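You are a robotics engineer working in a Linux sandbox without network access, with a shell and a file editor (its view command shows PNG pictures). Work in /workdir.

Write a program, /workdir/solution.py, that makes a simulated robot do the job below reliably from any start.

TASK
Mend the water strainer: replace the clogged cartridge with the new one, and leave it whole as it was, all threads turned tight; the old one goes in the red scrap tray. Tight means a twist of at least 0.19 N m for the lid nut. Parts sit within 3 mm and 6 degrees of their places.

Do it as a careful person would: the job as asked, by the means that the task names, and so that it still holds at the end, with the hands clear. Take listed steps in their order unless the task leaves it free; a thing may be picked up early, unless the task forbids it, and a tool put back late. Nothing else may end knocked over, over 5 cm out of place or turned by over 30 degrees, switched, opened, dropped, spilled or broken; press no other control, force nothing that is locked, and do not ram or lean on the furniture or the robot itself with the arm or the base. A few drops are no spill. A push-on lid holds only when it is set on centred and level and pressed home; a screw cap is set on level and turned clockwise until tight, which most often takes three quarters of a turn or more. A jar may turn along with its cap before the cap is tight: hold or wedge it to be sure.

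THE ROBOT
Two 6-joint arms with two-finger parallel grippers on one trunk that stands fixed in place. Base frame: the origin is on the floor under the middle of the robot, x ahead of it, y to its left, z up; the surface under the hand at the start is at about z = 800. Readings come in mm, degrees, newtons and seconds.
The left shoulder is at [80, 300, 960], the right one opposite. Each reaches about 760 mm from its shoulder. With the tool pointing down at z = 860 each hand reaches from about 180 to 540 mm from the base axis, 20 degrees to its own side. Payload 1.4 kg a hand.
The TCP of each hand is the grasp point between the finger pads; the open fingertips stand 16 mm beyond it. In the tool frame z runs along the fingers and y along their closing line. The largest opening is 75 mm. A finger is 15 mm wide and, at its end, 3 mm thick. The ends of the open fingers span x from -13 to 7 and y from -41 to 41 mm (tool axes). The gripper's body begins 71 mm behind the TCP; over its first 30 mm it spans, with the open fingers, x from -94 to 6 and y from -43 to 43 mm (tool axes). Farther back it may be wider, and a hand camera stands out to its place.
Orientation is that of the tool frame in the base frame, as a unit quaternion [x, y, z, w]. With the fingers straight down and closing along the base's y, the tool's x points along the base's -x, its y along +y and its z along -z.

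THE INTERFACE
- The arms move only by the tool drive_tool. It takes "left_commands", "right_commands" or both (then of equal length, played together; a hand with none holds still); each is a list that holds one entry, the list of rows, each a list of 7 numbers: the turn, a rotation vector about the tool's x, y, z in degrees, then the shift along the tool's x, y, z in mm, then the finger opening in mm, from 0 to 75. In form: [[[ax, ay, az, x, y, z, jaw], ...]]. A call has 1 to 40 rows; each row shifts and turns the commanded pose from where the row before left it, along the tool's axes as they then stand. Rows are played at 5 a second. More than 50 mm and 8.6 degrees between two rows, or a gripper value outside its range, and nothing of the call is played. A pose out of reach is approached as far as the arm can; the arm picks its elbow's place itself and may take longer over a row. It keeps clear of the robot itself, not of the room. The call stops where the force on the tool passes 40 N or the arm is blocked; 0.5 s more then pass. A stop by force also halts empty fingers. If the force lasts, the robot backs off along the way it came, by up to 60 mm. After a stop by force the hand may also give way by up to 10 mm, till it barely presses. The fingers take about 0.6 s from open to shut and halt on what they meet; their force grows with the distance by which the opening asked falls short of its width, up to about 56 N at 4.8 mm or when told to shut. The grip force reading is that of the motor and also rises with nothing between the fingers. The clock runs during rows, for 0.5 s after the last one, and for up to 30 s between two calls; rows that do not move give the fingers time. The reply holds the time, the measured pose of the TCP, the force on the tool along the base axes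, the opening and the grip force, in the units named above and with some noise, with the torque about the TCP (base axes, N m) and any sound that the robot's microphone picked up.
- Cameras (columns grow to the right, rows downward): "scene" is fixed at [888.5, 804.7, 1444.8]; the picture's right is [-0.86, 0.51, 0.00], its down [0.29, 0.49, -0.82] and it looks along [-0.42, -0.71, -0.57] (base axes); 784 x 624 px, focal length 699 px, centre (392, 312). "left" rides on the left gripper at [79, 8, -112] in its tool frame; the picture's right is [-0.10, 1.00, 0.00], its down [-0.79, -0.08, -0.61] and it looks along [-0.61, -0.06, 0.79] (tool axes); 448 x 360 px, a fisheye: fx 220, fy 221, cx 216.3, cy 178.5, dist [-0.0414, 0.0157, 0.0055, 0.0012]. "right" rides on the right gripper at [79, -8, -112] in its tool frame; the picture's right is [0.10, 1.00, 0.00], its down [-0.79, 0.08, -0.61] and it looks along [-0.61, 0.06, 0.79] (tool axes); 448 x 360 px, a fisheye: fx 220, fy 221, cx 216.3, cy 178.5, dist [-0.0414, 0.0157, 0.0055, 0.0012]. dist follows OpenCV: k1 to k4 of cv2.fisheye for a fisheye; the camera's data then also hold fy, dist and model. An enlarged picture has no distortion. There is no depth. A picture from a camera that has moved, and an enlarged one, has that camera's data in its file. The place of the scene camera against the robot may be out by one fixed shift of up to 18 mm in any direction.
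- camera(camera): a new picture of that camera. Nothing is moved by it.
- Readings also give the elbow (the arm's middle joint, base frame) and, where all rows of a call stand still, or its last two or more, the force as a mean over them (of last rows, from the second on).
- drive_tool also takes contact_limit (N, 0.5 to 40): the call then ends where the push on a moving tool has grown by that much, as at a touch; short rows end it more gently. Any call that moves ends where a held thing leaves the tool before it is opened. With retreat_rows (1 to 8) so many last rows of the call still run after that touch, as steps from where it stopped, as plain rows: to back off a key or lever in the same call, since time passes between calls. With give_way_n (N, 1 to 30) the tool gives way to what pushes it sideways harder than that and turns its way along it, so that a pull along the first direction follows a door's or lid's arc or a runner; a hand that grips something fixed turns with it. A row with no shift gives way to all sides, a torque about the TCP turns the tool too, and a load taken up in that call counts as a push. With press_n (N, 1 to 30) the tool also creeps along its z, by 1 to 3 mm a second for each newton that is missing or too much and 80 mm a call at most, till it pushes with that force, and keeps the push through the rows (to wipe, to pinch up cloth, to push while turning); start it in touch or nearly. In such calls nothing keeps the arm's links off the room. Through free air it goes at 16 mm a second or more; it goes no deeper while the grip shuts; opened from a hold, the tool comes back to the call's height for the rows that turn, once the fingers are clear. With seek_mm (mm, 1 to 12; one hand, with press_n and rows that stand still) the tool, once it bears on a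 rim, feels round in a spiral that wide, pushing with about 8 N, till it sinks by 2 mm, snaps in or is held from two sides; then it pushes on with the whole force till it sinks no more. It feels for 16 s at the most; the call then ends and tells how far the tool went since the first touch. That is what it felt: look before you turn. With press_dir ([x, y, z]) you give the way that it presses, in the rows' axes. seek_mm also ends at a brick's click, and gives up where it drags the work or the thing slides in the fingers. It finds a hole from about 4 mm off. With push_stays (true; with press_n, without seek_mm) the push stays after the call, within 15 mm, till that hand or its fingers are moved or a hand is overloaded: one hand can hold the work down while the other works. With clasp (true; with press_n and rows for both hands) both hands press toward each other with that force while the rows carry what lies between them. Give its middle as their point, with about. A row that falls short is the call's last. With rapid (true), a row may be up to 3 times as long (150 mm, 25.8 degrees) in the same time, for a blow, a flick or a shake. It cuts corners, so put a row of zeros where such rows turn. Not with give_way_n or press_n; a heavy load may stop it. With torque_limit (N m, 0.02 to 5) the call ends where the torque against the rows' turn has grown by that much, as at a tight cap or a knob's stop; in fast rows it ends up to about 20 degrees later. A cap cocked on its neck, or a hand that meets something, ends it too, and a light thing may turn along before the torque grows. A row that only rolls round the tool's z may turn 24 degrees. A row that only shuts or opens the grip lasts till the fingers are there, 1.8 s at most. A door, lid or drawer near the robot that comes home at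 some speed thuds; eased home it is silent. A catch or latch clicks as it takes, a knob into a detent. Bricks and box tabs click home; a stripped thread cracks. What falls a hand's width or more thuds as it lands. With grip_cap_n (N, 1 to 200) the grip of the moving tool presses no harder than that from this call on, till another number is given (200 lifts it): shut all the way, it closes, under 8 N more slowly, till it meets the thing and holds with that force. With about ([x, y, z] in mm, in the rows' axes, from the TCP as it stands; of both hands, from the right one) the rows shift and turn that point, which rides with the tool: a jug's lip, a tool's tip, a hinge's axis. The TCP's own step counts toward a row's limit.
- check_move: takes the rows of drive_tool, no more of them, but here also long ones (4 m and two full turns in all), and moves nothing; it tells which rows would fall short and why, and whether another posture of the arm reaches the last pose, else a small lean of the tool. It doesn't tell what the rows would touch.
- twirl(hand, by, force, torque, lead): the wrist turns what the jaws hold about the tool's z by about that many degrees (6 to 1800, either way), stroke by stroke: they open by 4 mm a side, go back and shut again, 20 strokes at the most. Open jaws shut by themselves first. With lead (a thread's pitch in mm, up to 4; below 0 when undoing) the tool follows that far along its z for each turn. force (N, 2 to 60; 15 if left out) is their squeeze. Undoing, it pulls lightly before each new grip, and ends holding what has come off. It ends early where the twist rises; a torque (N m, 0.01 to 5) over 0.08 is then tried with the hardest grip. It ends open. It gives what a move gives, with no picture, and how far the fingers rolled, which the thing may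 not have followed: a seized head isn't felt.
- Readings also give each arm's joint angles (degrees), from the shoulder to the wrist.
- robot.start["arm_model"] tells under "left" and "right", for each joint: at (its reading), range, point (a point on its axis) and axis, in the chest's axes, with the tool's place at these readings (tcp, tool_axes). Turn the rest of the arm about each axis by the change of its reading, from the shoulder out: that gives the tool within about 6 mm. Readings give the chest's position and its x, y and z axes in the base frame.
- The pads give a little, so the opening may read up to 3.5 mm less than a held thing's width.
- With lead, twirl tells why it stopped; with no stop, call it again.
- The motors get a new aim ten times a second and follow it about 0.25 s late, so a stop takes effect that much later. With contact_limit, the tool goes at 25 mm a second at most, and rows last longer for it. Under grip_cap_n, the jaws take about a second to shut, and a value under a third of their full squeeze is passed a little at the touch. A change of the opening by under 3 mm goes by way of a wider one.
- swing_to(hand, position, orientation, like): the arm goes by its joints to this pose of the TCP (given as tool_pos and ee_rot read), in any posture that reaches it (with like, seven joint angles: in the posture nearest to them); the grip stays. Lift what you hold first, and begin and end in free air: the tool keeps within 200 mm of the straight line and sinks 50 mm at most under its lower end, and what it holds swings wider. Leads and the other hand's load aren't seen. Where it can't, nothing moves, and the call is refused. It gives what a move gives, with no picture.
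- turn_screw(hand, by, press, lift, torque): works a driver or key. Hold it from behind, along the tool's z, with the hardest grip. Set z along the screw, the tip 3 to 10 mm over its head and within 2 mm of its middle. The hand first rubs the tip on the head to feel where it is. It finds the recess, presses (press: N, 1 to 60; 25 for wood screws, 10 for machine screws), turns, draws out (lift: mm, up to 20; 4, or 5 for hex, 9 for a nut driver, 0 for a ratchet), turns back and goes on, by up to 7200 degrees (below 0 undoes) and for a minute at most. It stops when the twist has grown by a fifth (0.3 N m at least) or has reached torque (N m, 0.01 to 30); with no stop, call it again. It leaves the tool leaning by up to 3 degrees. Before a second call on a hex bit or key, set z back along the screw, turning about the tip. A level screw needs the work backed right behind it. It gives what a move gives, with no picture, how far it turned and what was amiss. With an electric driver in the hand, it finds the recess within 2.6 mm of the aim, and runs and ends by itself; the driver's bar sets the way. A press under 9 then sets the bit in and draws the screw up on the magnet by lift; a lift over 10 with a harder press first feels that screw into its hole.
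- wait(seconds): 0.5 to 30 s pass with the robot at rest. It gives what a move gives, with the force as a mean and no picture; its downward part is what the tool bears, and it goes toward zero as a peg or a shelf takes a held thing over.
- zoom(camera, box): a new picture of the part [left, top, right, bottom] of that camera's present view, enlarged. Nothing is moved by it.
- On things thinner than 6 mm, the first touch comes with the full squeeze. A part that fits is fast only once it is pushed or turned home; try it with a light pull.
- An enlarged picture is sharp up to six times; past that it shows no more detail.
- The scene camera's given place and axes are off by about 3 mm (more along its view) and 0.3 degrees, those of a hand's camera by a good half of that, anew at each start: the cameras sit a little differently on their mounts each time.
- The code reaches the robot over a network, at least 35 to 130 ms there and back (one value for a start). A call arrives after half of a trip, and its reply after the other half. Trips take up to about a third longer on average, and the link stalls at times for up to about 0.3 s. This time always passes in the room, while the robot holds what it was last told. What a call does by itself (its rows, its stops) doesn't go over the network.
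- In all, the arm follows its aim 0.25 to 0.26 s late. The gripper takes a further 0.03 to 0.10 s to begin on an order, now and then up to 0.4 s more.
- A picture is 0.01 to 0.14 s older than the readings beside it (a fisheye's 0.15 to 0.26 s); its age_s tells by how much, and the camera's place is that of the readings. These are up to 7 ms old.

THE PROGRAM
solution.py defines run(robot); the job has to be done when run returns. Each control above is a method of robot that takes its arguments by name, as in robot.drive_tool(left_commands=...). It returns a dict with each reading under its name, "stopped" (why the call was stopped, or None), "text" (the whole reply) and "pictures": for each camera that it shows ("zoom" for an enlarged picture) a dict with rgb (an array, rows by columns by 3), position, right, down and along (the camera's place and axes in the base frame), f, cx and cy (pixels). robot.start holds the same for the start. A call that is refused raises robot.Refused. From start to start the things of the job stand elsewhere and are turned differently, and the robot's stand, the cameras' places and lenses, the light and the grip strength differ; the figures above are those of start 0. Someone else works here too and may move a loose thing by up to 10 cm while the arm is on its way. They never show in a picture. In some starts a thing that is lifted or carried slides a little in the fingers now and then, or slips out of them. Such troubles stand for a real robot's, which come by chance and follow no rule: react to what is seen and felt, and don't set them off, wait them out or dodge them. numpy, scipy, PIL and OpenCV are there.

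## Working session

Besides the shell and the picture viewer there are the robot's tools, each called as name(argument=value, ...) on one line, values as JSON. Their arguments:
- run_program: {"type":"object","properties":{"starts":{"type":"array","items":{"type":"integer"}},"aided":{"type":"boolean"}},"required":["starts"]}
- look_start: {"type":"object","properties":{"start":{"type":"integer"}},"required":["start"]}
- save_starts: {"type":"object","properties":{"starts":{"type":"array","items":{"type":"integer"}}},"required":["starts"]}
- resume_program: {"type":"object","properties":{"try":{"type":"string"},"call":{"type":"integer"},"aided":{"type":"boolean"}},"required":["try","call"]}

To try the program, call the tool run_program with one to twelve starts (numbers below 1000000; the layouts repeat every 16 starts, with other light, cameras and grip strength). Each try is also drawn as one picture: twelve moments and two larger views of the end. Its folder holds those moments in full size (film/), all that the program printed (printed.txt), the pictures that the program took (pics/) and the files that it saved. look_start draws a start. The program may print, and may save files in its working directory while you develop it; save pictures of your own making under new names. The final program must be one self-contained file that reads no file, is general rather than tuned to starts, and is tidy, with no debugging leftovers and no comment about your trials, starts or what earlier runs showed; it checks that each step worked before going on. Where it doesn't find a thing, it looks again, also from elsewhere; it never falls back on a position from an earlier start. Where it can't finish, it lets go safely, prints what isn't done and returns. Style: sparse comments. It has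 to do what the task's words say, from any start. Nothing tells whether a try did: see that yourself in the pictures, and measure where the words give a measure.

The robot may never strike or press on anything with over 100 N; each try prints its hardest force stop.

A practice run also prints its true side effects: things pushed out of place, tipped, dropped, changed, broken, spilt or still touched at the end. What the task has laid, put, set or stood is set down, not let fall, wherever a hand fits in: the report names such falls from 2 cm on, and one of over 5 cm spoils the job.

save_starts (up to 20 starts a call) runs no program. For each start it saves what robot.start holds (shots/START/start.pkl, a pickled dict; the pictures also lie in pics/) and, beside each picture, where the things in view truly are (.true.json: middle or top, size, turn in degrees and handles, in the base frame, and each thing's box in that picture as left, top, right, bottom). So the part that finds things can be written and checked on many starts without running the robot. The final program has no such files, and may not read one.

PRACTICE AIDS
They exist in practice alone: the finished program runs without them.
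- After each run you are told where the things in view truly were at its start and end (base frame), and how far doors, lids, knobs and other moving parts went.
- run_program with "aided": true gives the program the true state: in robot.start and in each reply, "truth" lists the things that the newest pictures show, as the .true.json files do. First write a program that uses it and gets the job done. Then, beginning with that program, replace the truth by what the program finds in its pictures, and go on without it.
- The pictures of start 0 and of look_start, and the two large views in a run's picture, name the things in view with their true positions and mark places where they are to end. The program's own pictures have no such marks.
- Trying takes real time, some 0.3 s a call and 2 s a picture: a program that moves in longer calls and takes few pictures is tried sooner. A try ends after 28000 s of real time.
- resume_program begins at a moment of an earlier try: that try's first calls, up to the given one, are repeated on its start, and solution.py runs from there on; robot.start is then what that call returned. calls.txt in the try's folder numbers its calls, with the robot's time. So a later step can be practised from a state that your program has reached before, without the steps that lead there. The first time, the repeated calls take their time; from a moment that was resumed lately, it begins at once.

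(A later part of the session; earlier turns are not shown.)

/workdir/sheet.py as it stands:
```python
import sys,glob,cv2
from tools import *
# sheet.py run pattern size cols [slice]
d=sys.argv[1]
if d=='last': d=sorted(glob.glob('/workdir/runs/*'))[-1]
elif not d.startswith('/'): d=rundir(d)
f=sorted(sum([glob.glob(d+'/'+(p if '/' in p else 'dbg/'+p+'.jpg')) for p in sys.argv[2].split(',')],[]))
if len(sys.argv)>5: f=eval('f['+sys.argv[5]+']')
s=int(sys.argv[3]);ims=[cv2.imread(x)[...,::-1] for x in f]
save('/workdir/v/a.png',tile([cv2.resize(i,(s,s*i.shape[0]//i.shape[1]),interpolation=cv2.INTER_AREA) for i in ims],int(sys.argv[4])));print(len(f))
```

```bash
cd /workdir; ls runs/030_start311/dbg | grep "_7[12][0-9]_.*jpg\|_73[0-9]_.*jpg"; python3 sheet.py /workdir/runs/030_start311 '*_72[0-9]_spot,*_736_ex,*_740_over' 450 3; grep -n "def near_edge" -A14 src/b_vision.py; grep -n "def bare_bench" -A32 src/b_vision.py;  grep -n "def in_the_way" -A20 src/b_vision.py
```

```text
385_711_s.jpg
386_712_over.jpg
387_713_ex.jpg
388_714_ex.jpg
389_715_ex.jpg
390_717_over.jpg
391_718_seek.jpg
392_720_over.jpg
393_721_seek.jpg
394_722_ex.jpg
395_723_over.jpg
396_725_s.jpg
397_726_over.jpg
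398_728_s.jpg
399_729_over.jpg
400_730_ex.jpg
401_731_ex.jpg
402_732_ex.jpg
403_734_s.jpg
404_735_over.jpg
405_737_s.jpg
406_738_over.jpg
395:def near_edge(bare):
396-    """The row of cells at which the bench begins."""
397-    rows = bare.sum(1)
398-    return np.argmax(rows > .4 * rows.max())
399-
400-
401-def in_the_way(view, cells):
402-    """Those of the cells that show a thing, which has sharp edges, rather than the bench or its sheen."""
403-    layers, shown = view.plan(0)
404-    square = np.ones((5, 5))
405-    light, blue = (steepness(cv2.medianBlur(layers[k], 3)) for k in (LIGHT, BLUE))
406-    edged = cv2.dilate(np.uint8(cells & shown & ((light > .45) | (blue > .25))), square)
407-    return cv2.morphologyEx(edged & (cells & shown & ~bare_bench(view)), cv2.MORPH_OPEN, square[:4, :4]) > 0
408-
409-
376:def bare_bench(view):
377-    """Cells that show the bench's own dark blue, or its paler sheen, which runs on from that without an edge."""
378-    layers, shown = view.plan(0)
379-    light, blue = (cv2.medianBlur(layers[k], 5) for k in (LIGHT, BLUE))
380-    middle = shown & (np.abs(GRID[..., 0] - 400) < 150)
381-    if middle.sum() < 1000:
382-        return np.zeros_like(shown)
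383-    bench = middle & (blue >= np.percentile(blue[middle], 75) - .13)
384-    hue, shade = np.median(blue[bench]), np.median(light[bench])
385-    bright = shown & (light > shade + .8) & (layers[RED] < .4)
386-    grey = np.clip(np.median(blue[bright]) if bright.any() else 0, hue - .36, hue - .24)
387-    blueness = (blue - grey) / (hue - grey)
388-    bare = shown & (blueness > .55) & (light < shade + .6)
389-    sheen = shown & (blueness > .22) & (light > shade - .1) & (steepness(light) < .25) & (steepness(blue) < .15)
390-    n, labels = cv2.connectedComponents(cv2.erode(np.uint8(sheen), np.ones((3, 3))), connectivity=4)
391-    joined = np.bincount(labels[bare], minlength=n)[labels] > 100
392-    return bare | (cv2.dilate(np.uint8(joined & (labels > 0)), np.ones((3, 3))) > 0)
393-
394-
395-def near_edge(bare):
396-    """The row of cells at which the bench begins."""
397-    rows = bare.sum(1)
398-    return np.argmax(rows > .4 * rows.max())
399-
400-
401-def in_the_way(view, cells):
402-    """Those of the cells that show a thing, which has sharp edges, rather than the bench or its sheen."""
403-    layers, shown = view.plan(0)
404-    square = np.ones((5, 5))
405-    light, blue = (steepness(cv2.medianBlur(layers[k], 3)) for k in (LIGHT, BLUE))
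406-    edged = cv2.dilate(np.uint8(cells & shown & ((light > .45) | (blue > .25))), square)
407-    return cv2.morphologyEx(edged & (cells & shown & ~bare_bench(view)), cv2.MORPH_OPEN, square[:4, :4]) > 0
408-
401:def in_the_way(view, cells):
402-    """Those of the cells that show a thing, which has sharp edges, rather than the bench or its sheen."""
403-    layers, shown = view.plan(0)
404-    square = np.ones((5, 5))
405-    light, blue = (steepness(cv2.medianBlur(layers[k], 3)) for k in (LIGHT, BLUE))
406-    edged = cv2.dilate(np.uint8(cells & shown & ((light > .45) | (blue > .25))), square)
407-    return cv2.morphologyEx(edged & (cells & shown & ~bare_bench(view)), cv2.MORPH_OPEN, square[:4, :4]) > 0
408-
409-
410-def inside(mask):
411-    """How far each cell lies from the nearest one outside the mask."""
412-    return cv2.distanceTransform(mask.astype(np.uint8), cv2.DIST_L2, 5) * CELL
413-
414-
415-def at_cells(layer, points):
416-    """The values that a map of the bench has under these points."""
417-    cells = np.clip((points - GRID[0, 0]) / CELL, 0, np.array(layer.shape) - 1).astype(int)
418-    return layer[cells[..., 0], cells[..., 1]]
419-
420-
421-def distance_from(T, size, points=GRID):Traceback (most recent call last):
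  File "/workdir/sheet.py", line 10, in <module>
    save('/workdir/v/a.png',tile([cv2.resize(i,(s,s*i.shape[0]//i.shape[1]),interpolation=cv2.INTER_AREA) for i in ims],int(sys.argv[4])));print(len(f))
                            ~~~~^^^^^^^^^^^^^^^^^^^^^^^^^^^^^^^^^^^^^^^^^^^^^^^^^^^^^^^^^^^^^^^^^^^^^^^^^^^^^^^^^^^^^^^^^^^^^^^^^^^^^^^^^
  File "/workdir/tools.py", line 11, in tile
    h=max(i.shape[0] for i in ims);w=max(i.shape[1] for i in ims)
ValueError: max() iterable argument is empty
```

View /workdir/v/a.png

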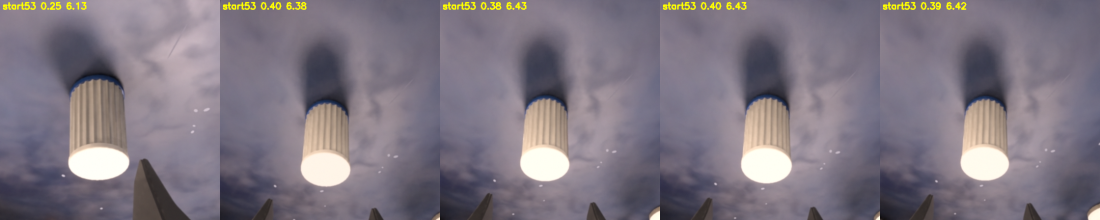

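```bash
cd /workdir; python3 sheet.py /workdir/runs/030_start311 '*_44[0-9]_spot,*_452_ex,*_45[3-9]_over' 450 3
```

```text
6
```

View /workdir/v/a.png

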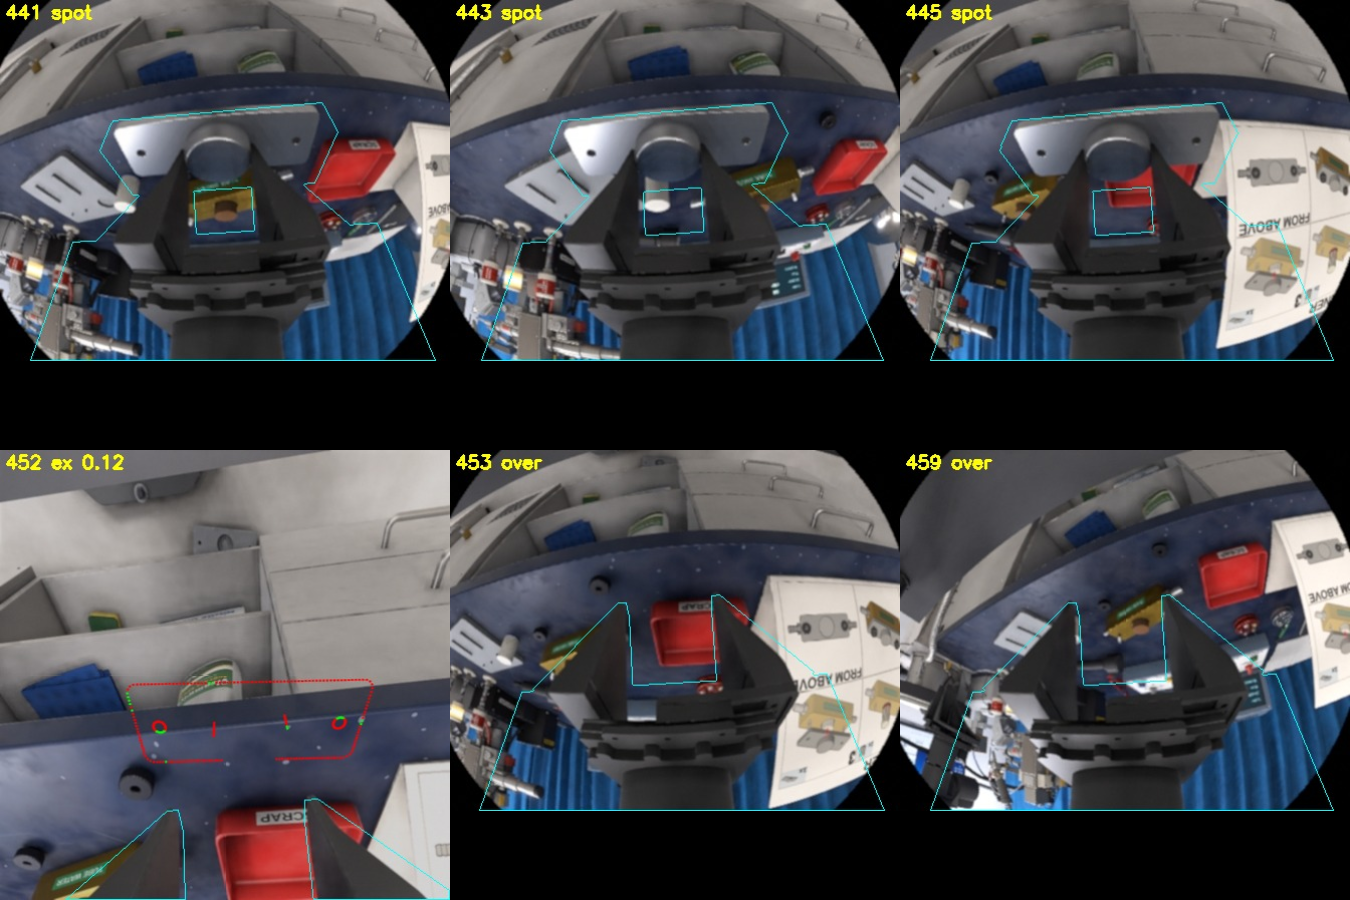

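```bash
cd /workdir; grep -n "class Whereabouts" -A48 src/*.py | cut -d- -f2- | cut -c1-170; grep "sight\|seek\|TROUBLE\|=====\|choose" runs/030_start311/out.txt | awk -F'[][|]' '$2<=440' | cut -c1-150 | awk '{print}' | sed -n '1,400p' | awk 'NR%4==0 || /seek|TROUBLE|=====|choose/' | head -90
```

```text
src/c_arm.py:232:class Whereabouts:
233-    """Kalman filter for each arm's joint offsets and camera mount, and the strainer's x, y and heading."""
234-
235-    def __init__(self, arms):
236-        self.arms, self.x = arms, np.array([420, 0, -90.0])
237-        self.P = np.diag([0] * 6 + [1.2] * 3 + [0] * 6 + [1.2] * 3 + [200, 200, 90.0]) ** 2
238-        for k, arm in enumerate(arms):
239-            spread = inv(arm.chain.forward(ELBOW_UP, True)[1]) @ np.diag([6, 6, 4, 3, 3, 3.0])
240-            self.P[9 * k:9 * k + 6, 9 * k:9 * k + 6] = spread @ spread.T
241-
242-    @property
243-    def T(self):
244-        return pose([*self.x[:2], TABLE], yawed(self.x[2]))
245-
246-    def loosen(self, mm):
247-        self.P[18:, 18:] += np.diag([mm, mm, .7 * mm]) ** 2
248-
249-    def update(self, arm, fit):
250-        """Takes in the strainer's pose as a picture from this arm gave it."""
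251-        k = 9 * self.arms.index(arm)
252-        in_hand = inv(arm.frame) @ fit.T
253-        self.P[k:k + 6, k:k + 6] += np.diag([.1, .07, .07, .1, .1, .1]) ** 2
254-        prior, shift = np.r_[np.concatenate([np.r_[a.bias, a.mount] for a in self.arms]), self.x], np.zeros(21)
255-        for step in range(5):
256-            seen = arm.frame @ in_hand
257-            H = np.zeros((6, 21))
258-            H[:, k:k + 6] = -arm.levers(seen[:3, 3])
259-            H[:3, k + 6:k + 9] = -arm.T[:3, :3]
260-            H[[0, 1, 5], [18, 19, 20]] = 1
261-            weight = inv(H @ self.P @ H.T + fit.spread + .01 * np.eye(6))
262-            off = np.r_[seen[:3, 3] - self.T[:3, 3], rotvec(seen[:3, :3] @ yawed(-yaw_of(seen)))[:2],
263-                        wrap(yaw_of(seen) - self.x[2])] + H @ shift
264-            if step == 0 and off @ weight @ off > 30:
265-                log('   gate', off, off @ weight @ off)  # DEV
266-                self.loosen(np.abs(off[[0, 1, 5]]).max() * 2)
267-                self.P[k:k + 6, k:k + 6] += np.eye(6) * (np.abs(off[2:5]).max() / 5) ** 2
268-                continue
269-            gain = self.P @ H.T @ weight
270-            shift = gain @ off
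271-            first, second = self.arms
272-            first.bias, first.mount, second.bias, second.mount, self.x = np.split(prior + shift, [6, 9, 15, 18])
273-        self.P -= gain @ H @ self.P
[0|0] ===== raise the hands
[4|9] ===== find the parts
[7|12] seek 0.82 [435.8  24.9 808.9] -71.9 4.6 ner body [432, 11, 830] y-70 t0
[9|16]    sight 0.88 [-1.1  4.1  3.2  1.1 -0.3  0.6] [0.1 0.  0.2] [426.8  14.9 -71.8]
[25|27] choose right 10 15.7 2
[25|27] ===== take off the first nut
[25|27] choose right 10 21.6 2
[29|34]    sight 0.89 [-1.1 -3.7 -1.3 -0.7  1.2 -0.4] [2.  0.6 1. ] [420.8  13.1 -69.3]
[37|44]    sight 0.83 [-0.1  0.3 -0.3 -0.5  1.   0.2] [ 1.7 -1.6  1.2] [424.4  12.4 -69.4]
[45|51]    sight 0.82 [-0.7 -0.4  0.1 -0.5  0.8  0.1] [ 1.6 -1.9  1.1] [425.7  12.4 -69.5]
[59|79]    sight 0.81 [-0.6  0.1  0.4 -0.4  0.6 -0. ] [ 1.6 -2.   1.3] [426.   12.6 -69.5]
[79|127]    sight 0.84 [-0.6 -0.2  0.5 -0.4  0.5  0. ] [ 1.6 -2.   1.3] [426.3  12.7 -69.6]
[97|165] ===== drop a nut
[97|165] choose right 10 20.5 4
[108|179] TROUBLE Trouble('let fall') let_fall:1886 < drop:1889 < g:1878 < both:1892
[111|180] seek 0.92 [434.7  18.3 802.1] -69.1 0.6 ner body [432, 11, 830] y-70 t0
[111|180] choose right 10 20.5 4
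[116|184] choose right 10 20.5 4
[164|266] TROUBLE Trouble('the fingers do not get round the part') settle_on:1332 < pick:1410 < fetch:1429 < both:1892
[168|270] seek 0.89 [421.5  13.7 799.5] -68.6 0.9 ner body [432, 11, 830] y-70 t0
[168|270] choose right 10 20.5 4
[174|282] TROUBLE Trouble('the fingers do not get round the part') settle_on:1332 < pick:1410 < fetch:1429 < both:1892
[178|286] seek 0.86 [423.4  13.5 800.7] -69.4 0.6 ner body [432, 11, 830] y-70 t0
[178|286] choose right 10 20.5 4
[208|328] TROUBLE Trouble('the fingers do not get round the part') settle_on:1332 < pick:1410 < fetch:1429 < both:1892
[212|331] seek 0.90 [423.3  13.3 800.3] -69.9 0.7 ner body [432, 11, 830] y-70 t0
[212|331] choose right 10 20.5 4
[218|344] TROUBLE Trouble('the fingers do not get round the part') settle_on:1332 < pick:1410 < fetch:1429 < both:1892
[222|347] seek 0.90 [422.9  11.8 800.6] -69.4 0.6 ner body [432, 11, 830] y-70 t0
[222|347] choose right 10 20.5 4
[251|387] TROUBLE Trouble('the fingers do not get round the part') settle_on:1332 < pick:1410 < fetch:1429 < both:1892
[254|393] ===== drop a nut
[254|393] ===== drop a nut
[254|393] ===== drop the new cartridge
[254|393] choose right 15 18.1 4
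[271|416] TROUBLE Trouble('let fall') let_fall:1886 < drop:1889 < g:1878 < both:1892
[274|417] seek 0.90 [424.6  16.6 801.9] -70.4 1.0 ner body [432, 11, 830] y-70 t0
[274|417] choose left 10 14.8 4
[279|425] seek 0.86 [434.9  47.3 773.7] -72.0 5.0 ner body [432, 11, 830] y-70 t0
[283|429] choose right 15 15.7 3
[288|440] choose right 10 14.5 3
[308|473] choose right 10 35.4 3
[325|506] choose right 10 37.5 3
[346|545] choose right 15 18.1 4
[363|573] ===== take off the second nut
[363|573] choose left 10 27.2 2
[367|580]    sight 0.83 [-0.5 -7.5 15.3 -0.6  1.6  1. ] [ 0. -0. -0.] [441.8  16.2 -72.5]
[376|592]    sight 0.86 [ 0.  -0.6  0.7 -0.9  0.8 -0. ] [-0.3 -1.2  0.1] [462.3  17.5 -69.6]
[390|620]    sight 0.89 [-0.  -0.1  0.  -0.3  0.3  0. ] [-0.6 -0.9  0.1] [470.5  28.8 -67.8]
[409|661]    sight 0.88 [ 0.5 -0.4  0.4 -0.2  0.1  0.1] [-0.6 -0.9  0.1] [472.2  31.3 -67.5]
[431|708] ===== take off the lid
[431|708] choose left 20 16.0 2
```

```bash
cd /workdir; awk -F'[][|]' '$2>=274 && $2<=283 || $2>=363 && $2<=392' runs/030_start311/out.txt | cut -c1-190 | head -50
cat > t40.py <<'E'
import glob,re,sys,numpy as np
for d in sorted(sum([glob.glob('runs/%s_*'%r) for r in sys.argv[1:]],[])):
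    xs=[];x0=None;tr=None;g=0;left=False
    for l in open(d+'/out.txt'):
        if ' survey ' in l and xs: x0=xs[-1]
        m=re.search(r'ner body \[(-?\d+), (-?\d+)',l)
        if m and tr is None: tr=np.array(m.groups(),float)
        if ' sight ' in l: xs.append(np.array(l.strip().rsplit('[',1)[1][:-1].split(),float))
        g+=' gate ' in l; left|='choose left' in l
    if x0 is None: continue
    xs=np.array(xs[5:]);dd=xs[:,:2]-x0[:2]
    print(d[5:],'L' if left else 'R',x0[:2],tr,'drift x',dd[:,0].min().round(),dd[:,0].max().round(),'y',dd[:,1].min().round(),dd[:,1].max().round(),'gates',g)
E
python3 t40.py 029 030 027 025 024
```

```text
[274|417] seek 0.90 [424.6  16.6 801.9] -70.4 1.0 ner body [432, 11, 830] y-70 t0
[274|417] choose left 10 14.8 4
[279|425] seek 0.86 [434.9  47.3 773.7] -72.0 5.0 ner body [432, 11, 830] y-70 t0
[279|425]    gate [ 11.2  34.  -26.3   4.7   1.8  -2.4] 30.348429960753137
[279|425] pick the new cartridge 0 10 -15
[281|429]    examine the new cartridge 90 0.08 0.20 0.16 [   4.5   -1.1    0.6    0.2   -0.1 -125.9] [313.3  96.9 802.6] -95 artridge [349, 111, 816] y-59 t90 | ner body [432, 11, 830] y-70 
[283|429]    examine the new cartridge 90 0.26 0.83 0.20 [  3.1 -13.9   8.1   0.9   1.  119.5] [360.6 111.1 810.1] 120 artridge [349, 111, 816] y-59 t90 | ner body [432, 11, 830] y-70 t0 | a
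[283|429] FOUND the new cartridge 90 [360.6 111.1 810.1] 120 artridge [349, 111, 816] y-59 t90 | lid nut [413, 64, 858] y-70 t0 | lid nut [389, -42, 808] y-34 t0
[283|429] choose right 15 15.7 3
[363|573]    examine the new cartridge 0 0.94 [-1.3 -1.1  0.1  0.3 -0.4  0. ] [ 400.3 -129.1  802.1] 27
[363|573] RESTORED the new cartridge 0 180 s artridge [406, -129, 825] y-125 t0
[363|573] ===== take off the second nut
[363|573] choose left 10 27.2 2
[367|580]    sight 0.83 [-0.5 -7.5 15.3 -0.6  1.6  1. ] [ 0. -0. -0.] [441.8  16.2 -72.5]
[370|583]    sight 0.83 [ 0.1 -0.2  0.7 -0.4  0.1 -0.1] [0.1 0.1 0. ] [457.1  11.9 -71.1]
[372|586]    sight 0.84 [-3.6 -1.3  0.3  0.2  0.5  0. ] [0.2 0.1 0. ] [463.2  20.9 -69.8]
[372|586]    seated a nut 0.25 [-0.2  0.1  1.3 -0.  -0.1  0. ] 0
[374|589]    sight 0.84 [-0.8  0.7 -0.3 -0.3  0.1 -0. ] [-0.  -1.1  0. ] [467.8  24.7 -68.3]
[374|589]    seated a nut 0.13 [-0.1 -0.2  3.1  0.1 -0.  -0. ] 0
[376|592]    sight 0.86 [ 0.  -0.6  0.7 -0.9  0.8 -0. ] [-0.3 -1.2  0.1] [462.3  17.5 -69.6]
[376|592]    seated a nut 0.64 [ 0.1 -0.4  2.1  0.2 -0.1 -0. ] 0
[378|594]    sight 0.88 [-0.9 -1.2  0.3 -0.7  0.7  0.1] [-0.5 -1.   0.2] [463.7  19.2 -69.2]
[378|594]    settle [ 0.2 -1.7  0.9]
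[379|596]    nudge [-2.5 -4.8  0. ] [ 0.5 -0.5 -0.2 -2.1 -4.3 -0.5] [5.9 5.5 5.1] [-7.2 -5.2 -6.7]
[380|596]    sight 0.88 [-0.3 -0.3 -0.  -0.4  0.6  0.1] [-0.5 -0.9  0.2] [465.6  21.7 -68.8]
[380|596]    settle [ 0.  -0.2  0.8]
[381|598] grasp a nut 23.6 [-1.3 -0.1  0. ]
[382|604] stroke 189 23.6 [ -0.   -0.3 -10.2] [-2.7  0.3  0.1] [-20. -44.  -4.] [413, 64, 859] y119 t0
[385|608]    sight 0.88 [-0.1 -0.5 -0.4 -0.4  0.4 -0. ] [-0.5 -0.9  0.1] [467.7  24.7 -68.3]
[385|608]    settle [-0.5 -0.7  1.3]
[386|609] grasp a nut 23.5 [-1.   0.5  0.4]
[387|615] stroke 378 23.5 [  0.2  -0.3 -10.9] [-1.6 -0.1  0. ] [-24. -48.  -7.] [413, 64, 859] y-53 t0
[390|620]    sight 0.89 [-0.  -0.1  0.  -0.3  0.3  0. ] [-0.6 -0.9  0.1] [470.5  28.8 -67.8]
[390|620]    settle [-0.5  0.8  1.7]
[391|621] grasp a nut 23.3 [0.4 0.3 0.7]
[392|627] stroke 568 23.3 [ -0.1  -0.9 -10.7] [-0.6 -0.6  1.3] [-19. -46.  -6.] [413, 64, 860] y138 t0Traceback (most recent call last):
  File "/workdir/t40.py", line 4, in <module>
    for l in open(d+'/out.txt'):
             ~~~~^^^^^^^^^^^^^^
FileNotFoundError: [Errno 2] No such file or directory: 'runs/024_start35/out.txt'
```

```bash
cd /workdir; sed -i "s/    xs=\[\];x0=None/    if not glob.glob(d+'\/out.txt'): continue\n    xs=[];x0=None/" t40.py; python3 t40.py 029 030 027 025 023 022 021
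```

```text
025_start48 R [ 379.8 -100.5] [ 378. -104.] drift x -2.0 -1.0 y -2.0 0.0 gates 0
025_start51 R [457.4 -50. ] [450. -50.] drift x 0.0 2.0 y 0.0 3.0 gates 0
025_start52 R [ 457.5 -109.5] [ 462. -107.] drift x -2.0 -1.0 y -0.0 1.0 gates 0
025_start53 L [439.4  89.2] [443.  91.] drift x -4.0 -3.0 y 2.0 3.0 gates 0
025_start58 L [450.8 120.7] [460. 116.] drift x 6.0 7.0 y -8.0 -6.0 gates 0
025_start60 L [456.6  26.1] [470.  17.] drift x -18.0 -5.0 y -5.0 6.0 gates 2
025_start61 L [458.   82.3] [472.  77.] drift x 7.0 14.0 y -19.0 -9.0 gates 1
025_start62 R [356.4   4.9] [375.   6.] drift x -4.0 -2.0 y -2.0 0.0 gates 0
027_start105 R [357.2  26.2] [361.  25.] drift x -1.0 2.0 y -1.0 1.0 gates 0
027_start48 R [ 379.2 -101.2] [ 378. -104.] drift x -0.0 2.0 y -2.0 -0.0 gates 0
027_start51 R [457.2 -49.7] [450. -50.] drift x 0.0 3.0 y -1.0 2.0 gates 0
027_start52 R [ 457.5 -109.5] [ 462. -107.] drift x 0.0 1.0 y 1.0 3.0 gates 0
027_start53 L [439.5  89.5] [443.  91.] drift x -0.0 1.0 y -0.0 0.0 gates 0
027_start54 L [429.5  14.5] [430.  13.] drift x -2.0 -0.0 y -0.0 1.0 gates 0
027_start55 L [423.9  12.3] [432.  11.] drift x -3.0 20.0 y -27.0 1.0 gates 0
027_start59 L [401.4  48.8] [402.  49.] drift x -5.0 -0.0 y -1.0 5.0 gates 0
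027_start61 L [457.4  81.6] [472.  77.] drift x 0.0 13.0 y -19.0 0.0 gates 1
027_start62 R [356.    4.5] [375.   6.] drift x -3.0 -1.0 y -1.0 0.0 gates 0
029_start124 L [455.1  18. ] [470.  17.] drift x -4.0 10.0 y -16.0 2.0 gates 1
029_start200 L [431.5  -1.5] [435.   1.] drift x 0.0 3.0 y 0.0 9.0 gates 0
029_start201 L [356.7  24.3] [361.  25.] drift x -4.0 1.0 y -1.0 6.0 gates 0
029_start202 L [450.1 120.4] [460. 116.] drift x 4.0 8.0 y -8.0 -6.0 gates 0
029_start203 L [402.   51.6] [402.  49.] drift x -6.0 -4.0 y 3.0 4.0 gates 0
029_start204 L [460.4  28.7] [470.  17.] drift x -18.0 1.0 y -27.0 -5.0 gates 2
029_start205 L [459.   82.8] [472.  77.] drift x 4.0 12.0 y -15.0 -7.0 gates 1
029_start206 L [354.6   6.2] [375.   6.] drift x -0.0 9.0 y -5.0 1.0 gates 0
029_start207 L [398.5 103.6] [394. 101.] drift x 6.0 9.0 y -7.0 -5.0 gates 0
029_start208 L [ 380.7 -102.1] [ 378. -104.] drift x -2.0 1.0 y -2.0 0.0 gates 0
029_start209 L [422.8 -57. ] [436. -58.] drift x -1.0 3.0 y -5.0 0.0 gates 0
029_start210 L [438.2 -23.5] [441. -23.] drift x -6.0 -1.0 y -0.0 7.0 gates 2
030_start300 L [454.3  20.2] [470.  17.] drift x -4.0 7.0 y -12.0 1.0 gates 1
030_start301 L [459.9  81.2] [472.  77.] drift x 4.0 12.0 y -14.0 -6.0 gates 1
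030_start302 L [355.2   3.9] [375.   6.] drift x -2.0 5.0 y -8.0 1.0 gates 0
030_start304 L [ 383.7 -102.5] [ 378. -104.] drift x -5.0 -2.0 y -1.0 4.0 gates 0
030_start305 L [424.3 -57.6] [436. -58.] drift x -1.0 4.0 y -5.0 1.0 gates 0
030_start306 L [440.2 -22.6] [441. -23.] drift x -6.0 -1.0 y 0.0 5.0 gates 0
030_start311 L [423.1  15. ] [432.  11.] drift x -2.0 52.0 y -31.0 18.0 gates 1
030_start313 L [358.8  26.3] [361.  25.] drift x -5.0 0.0 y -1.0 4.0 gates 0
```

```bash
cd /workdir; grep -v "# DEV" src/c_arm.py | sed -n 1,230p
```

```text
# ---------------------------------------------------------------- one arm

FRICTION = np.array([.3, 1.1, 1.05, .85, .55, .65])
PLAY = np.array([.16, .05, .05, .09, .14, .07])
HEAVY = np.array([0, 1, 1, 0, 0, 0], bool)
ELBOW_UP = np.array([0, 35, 70, 65, 90, 0.0])


class Arm:
    """Moves a hand to true poses, allowing for the joints' friction, play and offsets."""

    def __init__(self, robot, side):
        self.robot, self.side = robot, side
        self.chain = Chain(robot.start, side)
        self.shoulder = self.chain.points[0]
        self.bias, self.slack, self.mount = np.zeros(6), np.zeros(6), np.zeros(3)
        self.lag = {1: FRICTION.copy(), -1: -FRICTION}
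        self.q = self.chain.q0.copy()
        self.take(robot.start)
        self.aim, self.anchor, self.command, self.in_step = self.q.copy(), self.q.copy(), self.read, True
        self.sag, self.sightings = 0, []
        self.jaw = self.width
        self.lens = View(robot.start['pictures'][side], inv(self.read))
        self.camera_error(robot.start['pictures'][side])

    def take(self, reply):
        def get(name):
            return reply[f'{self.side}_{name}']
        self.reply = reply
        self.read = pose(get('tool_pos'), Rotation.from_quat(get('ee_rot')).as_matrix())
        joints = np.array(get('joint angles'))[Chain.MOVING]
        q = self.chain.inverse(self.read, joints)
        q = joints if q is None else q
        self.slack = np.clip(self.slack + q - self.q, -PLAY, PLAY)
        self.q, self.width = q, get('grip_width')
        self.force = np.array(reply.get(f'{self.side}_mean force', get('ft_force')))
        self.torque = np.array(get('ft_torque'))

    @property
    def T(self):
        return self.chain.forward(self.q + self.bias - self.slack)

    @property
    def pinch(self):
        return carry(self.T, PINCH)

    @property
    def frame(self):
        """The hand's pose as its camera has it."""
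        return self.T @ pose(self.mount)

    def levers(self, point, q=None):
        """How a point riding on the hand shifts and turns for a degree of each joint."""
        T, J = self.chain.forward((self.q if q is None else q) + self.bias, True)
        return np.vstack([J[:3] + np.radians(np.cross(J[3:].T, point - T[:3, 3])).T, J[3:]])

    def heading(self, point):
        return np.degrees(np.arctan2(point[1] - self.shoulder[1], point[0] - self.shoulder[0]))

    def angle(self, T):
        """How far a hand at this pose is turned from the arm's heading."""
        return wrap(yaw_of(T) + 180 - self.heading(carry(T, PINCH)))

    def joints_for(self, T, seed=None):
        """The readings at which the hand truly has this pose, or None."""
        if seed is None:
            heading, seed = self.heading(T[:3, 3]), ELBOW_UP.copy()
            seed[[0, 5]] = np.array([heading, wrap(heading + 180 - yaw_of(T))]) * np.sign(self.chain.axes[0][2])
        q = self.chain.inverse(T, seed + self.bias)
        return None if q is None else q - self.bias

    def room(self, q):
        """Degrees left to the nearest limit."""
        if q is None:
            return -99.0
        return min((q - self.chain.low).min(), (self.chain.high - q).min(), (q[2] - 20) / 2)

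    def within_reach(self, T, room=6):
        """The pose, drawn toward the shoulder as far as is needed to keep the elbow bent."""
        inward = -2 * yawed(self.heading(T[:3, 3]))[:, 0]
        for k in range(80):
            if self.room(self.joints_for(shifted(T, k * inward))) > room:
                return shifted(T, k * inward)
        raise Trouble('a pose is out of reach')

    def route(self, path):
        qs = [self.q]
        for T in path:
            qs.append(self.joints_for(T, qs[-1]))
            if self.room(qs[-1]) < -2:
                raise Trouble('a pose is out of reach')
        return qs[1:]

    def lead(self, q, way=np.zeros(6)):
        """The aim that brings the joints to q when they move this way; an idle shoulder and elbow keep their place."""
        lag = np.select([way > 0, way < 0], [self.lag[1], self.lag[-1]], (self.lag[1] + self.lag[-1]) / 2)
        aim = np.where(HEAVY & (way == 0), self.anchor, q) + lag + self.droop(q)
        return np.clip(aim, self.chain.low + .3, self.chain.high - .3)

    def droop(self, q):
        return self.sag * self.levers(carry(self.chain.forward(q + self.bias), PINCH), q)[2] if self.sag else 0

    def play(self, aims, still=0, jaw=None, **options):
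        """Sends the aims as rows, rounded here so that the commanded pose stays known, and then rows that stand still."""
        self.jaw = min(75, self.jaw if jaw is None else jaw)
        rows, command = [], self.command
        for aim in aims:
            for T in line(command, self.chain.forward(aim), 45, 25 if options.get('rapid') else 8.4):
                step = inv(command) @ T
                turn, shift = rotvec(step[:3, :3]).round(2), step[:3, 3].round(1)
                rows.append([*turn, *shift])
                command = command @ pose(shift, rot(turn))
        rows = [[float(v) for v in (*row, self.jaw)] for row in rows + [[0] * 6] * still]
        in_step, self.in_step = self.in_step, False
        for k in range(0, len(rows), 40):
            self.take(self.robot.drive_tool(**{f'{self.side}_commands': [rows[k:k + 40]]}, **options))
            if self.reply['stopped'] or 'out of reach' in self.reply['text']:
                self.aim, self.anchor, self.command = self.q.copy(), self.q.copy(), self.read
                raise Trouble('a move was stopped')
        self.aim, self.command, self.in_step = aims[-1], command, in_step

    def drive(self, qs, still=3, learn=True, **options):
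        """Runs through these joint readings, each aim leading by the friction of its joint."""
        way, run, last, aims = np.zeros(6), np.zeros(6), self.q.copy(), []
        for q in qs:
            moved = np.abs(q - last) > .2
            new = np.where(moved, np.sign(q - last), way)
            run = np.where(new == way, run, 0) + np.abs(q - last) * moved
            way, last = new, np.where(moved, q, last)
            aims.append(self.lead(q + way * PLAY, way))
        self.play(aims, still, **options)
        self.anchor = np.where(way == 0, self.anchor, self.q)
        self.slack = np.where(run > 1.2, way * PLAY, self.slack)
        if learn and still > 1:
            for s in (1, -1):
                k = (way == s) & (run > 1.2)
                self.lag[s][k] += .3 * np.clip(self.aim - self.q - self.droop(self.q) - self.lag[s], -.8, .8)[k]

    def move(self, *poses, step=20.0, **options):
        path = [self.T]
        for T in poses:
            path += line(path[-1], T, step)
        self.drive(self.route(path[1:]), **options)

    def swivel(self, path, press=0, draw=0, **options):
        """Turns the hand about a pinch point with the wrist; the shoulder may press, or draw up toward the end."""
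        q, qs, free = self.q.copy(), [], [0, 3, 4, 5]
        kept = np.eye(6)[[0, 1, 3, 5]]
        kept[2, 3:] = yawed(self.heading(self.pinch))[:, 0]
        up = np.eye(6)[1] / self.levers(self.pinch)[2, 1]
        for k, T in enumerate(path):
            q += up * draw / 8 * (k >= len(path) - 8)
            for _ in range(3):
                now = self.chain.forward(q + self.bias)
                point = carry(now, PINCH)
                error = np.r_[carry(T, PINCH) - point, gap(now, T)[3:]]
                q[free] += np.linalg.solve(kept @ self.levers(point, q)[:, free], kept @ error)
            qs.append(q - up * press)
        self.drive(qs, **options)

    def dip(self, depth, tries=4):
        """Lowers the hand on a known arc by the shoulder alone, pushing a little harder while it falls short."""
        down = -np.eye(6)[1] / self.levers(self.pinch)[2, 1]
        goal, way = self.pinch[2] - depth, np.sign(depth)
        for k in range(tries):
            left = self.pinch[2] - goal + way * 3 * k
            self.drive([self.q + down * left * f for f in np.linspace(0, 1, int(abs(left) / 3) + 2)[1:]], learn=False)
            if way * (self.pinch[2] - goal) < 1.8 or way * self.force[2] > 18:
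                return

    def nudge(self, point, error):
        """Shifts a point on the hand by a small (x, y) or (x, y, turn) with the wrist alone."""
        n, before = len(error), self.q
        d = np.zeros(6)
        d[3:3 + n] = np.linalg.solve(self.levers(point)[[0, 1, 5][:n], 3:3 + n], error)
        way = np.sign(d) * (np.abs(d) > [9, 9, 9, .05, .05, .2])
        d = np.where(way == 0, 0, d + way * PLAY - self.slack)
        push = self.lead(before + d, way)
        self.play([push] * 4 + [self.lead(before + d)])
        for s in (1, -1):
            stuck = s * (self.q - before) < np.minimum(.2, .4 * np.abs(d))
            change = np.where(stuck, s * .25, .4 * (before + d - self.q))
            self.lag[s] = np.clip(self.lag[s] + change * (way == s), s * FRICTION - .8, s * FRICTION + .8)

    def rest(self, jaw=None, rows=1):
        """Stops pushing: the aim goes to where the arm is."""
        self.play([self.lead(self.q)], rows - 1, jaw)

    def resync(self):
        """After a stop the commanded pose is unknown; a swing to the present pose sets it anew."""
        q, read = self.q, self.read
        self.take(self.robot.swing_to(hand=self.side, position=read[:3, 3].tolist(),
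                                      orientation=Rotation.from_matrix(read[:3, :3]).as_quat().tolist(),
                                      like=self.reply[f'{self.side}_joint angles']))
        self.aim, self.anchor, self.command, self.in_step = q, self.q.copy(), read, True

    def camera_error(self, data):
        """The part of the camera's given place that does not ride with the hand, fitted over all its pictures."""
        self.sightings.append(np.c_[np.eye(3), self.read[:3, :3], data['position'] - self.read[:3, 3]])
        rows = np.vstack(self.sightings)
        weights = np.ones(len(rows))
        for _ in range(3):
            A = np.vstack([rows * weights[:, None], .2 * np.eye(3, 7)])
            x = np.linalg.lstsq(A[:, :6], A[:, 6], rcond=None)[0]
            weights = 1 / np.hypot(1, (rows[:, :6] @ x - rows[:, 6]) / .4)
        return x[:3]

    def look(self, points=None):
        """A picture from the hand, enlarged on the points if any are given."""
        if points is not None:
            u = self.lens.project(carry(inv(self.T), points))
            h, w = self.lens.mask.shape
            half = np.clip(np.ptp(u, axis=0).max() / 2 + 4, 32, 115)
            x, y = np.clip((u.min(0) + u.max(0)) / 2, [half + 40, half], [w - 40 - half, h - half])
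            box = [int(v) for v in (x - half, y - half, x + half, y + half)]
            data = self.robot.zoom(camera=self.side, box=box)['pictures']['zoom']
        else:
            data = self.robot.camera(camera=self.side)['pictures'][self.side]
        view = View(data, self.frame @ inv(self.read) @ pose(-self.camera_error(data)))
        view.cover_fingers(self.T, self.width)
        return view


class Whereabouts:
    """Kalman filter for each arm's joint offsets and camera mount, and the strainer's x, y and heading."""

    def __init__(self, arms):
        self.arms, self.x = arms, np.array([420, 0, -90.0])
```

```bash
cd /workdir; cat > t41.py <<'E'
import glob,re,sys,numpy as np
n=0
for d in sorted(glob.glob('runs/0*')):
    if not glob.glob(d+'/out.txt'): continue
    b=[tuple(map(int,m)) for m in re.findall(r'ner body \[(-?\d+), (-?\d+), \d+\] y(-?\d+)',open(d+'/out.txt').read())]
    if len(b)>1:
        n+=1;b=np.array(b);p=np.ptp(b,axis=0)
        if p.max()>1: print(d,p)
print(n)
E
python3 t41.py; awk -F'[][|]' '$2>=420 && $2<=432 || $2>=509 && $2<=520' runs/030_start311/out.txt | cut -c1-230 | head -30; tail -3 runs/030_start311/out.txt | cut -c1-400; grep -n "^GRID\|^CELL" -B1 -A1 src/*.py
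```

```text
runs/010_start0 [5 1 6]
71
[420|687] grasp a nut 23.5 [0.2 0.7 0.3]
[421|693] stroke 1514 23.5 [  0.7  -1.  -30.2] [ 1.  -1.9 -0.7] [-5.  0. -1.] [412, 64, 877] y6 t2
[421|693] drawn 14.932658507879978 [ 1.  -1.9 -0.7]
[421|693] lift 14.932658507879978 [ 1.  -1.9 -0.7]
[421|693] spot a nut [350.  107.5] -67 43
[424|699] spot a nut [350.  107.5] -67 43
[425|699]    held a nut 0.83 [ 0.1 -1.4 -0.1 -1.1 -0.4  0. ] tilt 1.0 23.5 1
[426|702] set [347.  110.7 798.8] [350.  107.5 800. ] [ 0.2 -0.2  3.6]
[431|708]    examine a nut 0 0.72 [-1.   2.2  0.7  0.  -0.4 -0. ] [345.9 112.9 800.7] -34
[431|708] ===== take off the lid
[431|708] choose left 20 16.0 2
[509|776]    examine the lid 0 0.00 [ 0.  0.  0.  0. -0.  0.] [412.5  58.5 800. ] -71
[509|776] TROUBLE Trouble('the lid is not to be seen') find:1230 < take_off_lid:1747
[510|779]    SLOW 2 3.0 [-32.8 -19.1 121.1  56.5  83.  -13.4]
[512|779] seek 0.26 [442.7 -55.4 785. ] -121.1 2.2 ner body [432, 11, 830] y-70 t0
[515|784] seek 0.87 [425.7  13.4 802.1] -69.2 0.9 ner body [432, 11, 830] y-70 t0
[516|784]    examine the lid 0 0.14 [-10.9  10.1   1.1   0.3  -0.    5.8] [276.6 193.6 801.1] -84
[518|790]    SLOW 4 6.1 [ 49.1  -8.7 109.9  59.8 100.   36.6]
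[519|790]    sight 0.91 [-1.9 -1.4  2.7  0.6 -0.9 -0. ] [ 1.6 -1.7 -0. ] [447.8  -9.1 -73. ]
[818|1147] TROUBLE Trouble('the lid is not to be seen') find:1230 < take_off_lid:1747
[819|1152]    SLOW 2 5.3 [-28.9 -18.8 120.5  56.3  82.8 -13.8]
[820|1153] end lid nut [309, 95, 808] y-93 t0 | lid nut [389, -42, 808] y-34 t0 | iner lid [311, 149, 12] y-100 t180 | ner body [432, 11, 830] y-70 t0 | artridge [406, -129, 825] y-125 t0 | artridge [433, 12, 833] y-70 t0
src/b_vision.py-5-LIGHT, BRASS, RED, BLUE, BROWN, BLACK = range(6)
src/b_vision.py:6:CELL = 2.5
src/b_vision.py:7:GRID = np.dstack(np.meshgrid(np.arange(150, 660, CELL), np.arange(-640, 520, CELL), indexing='ij'))
src/b_vision.py-8-
```

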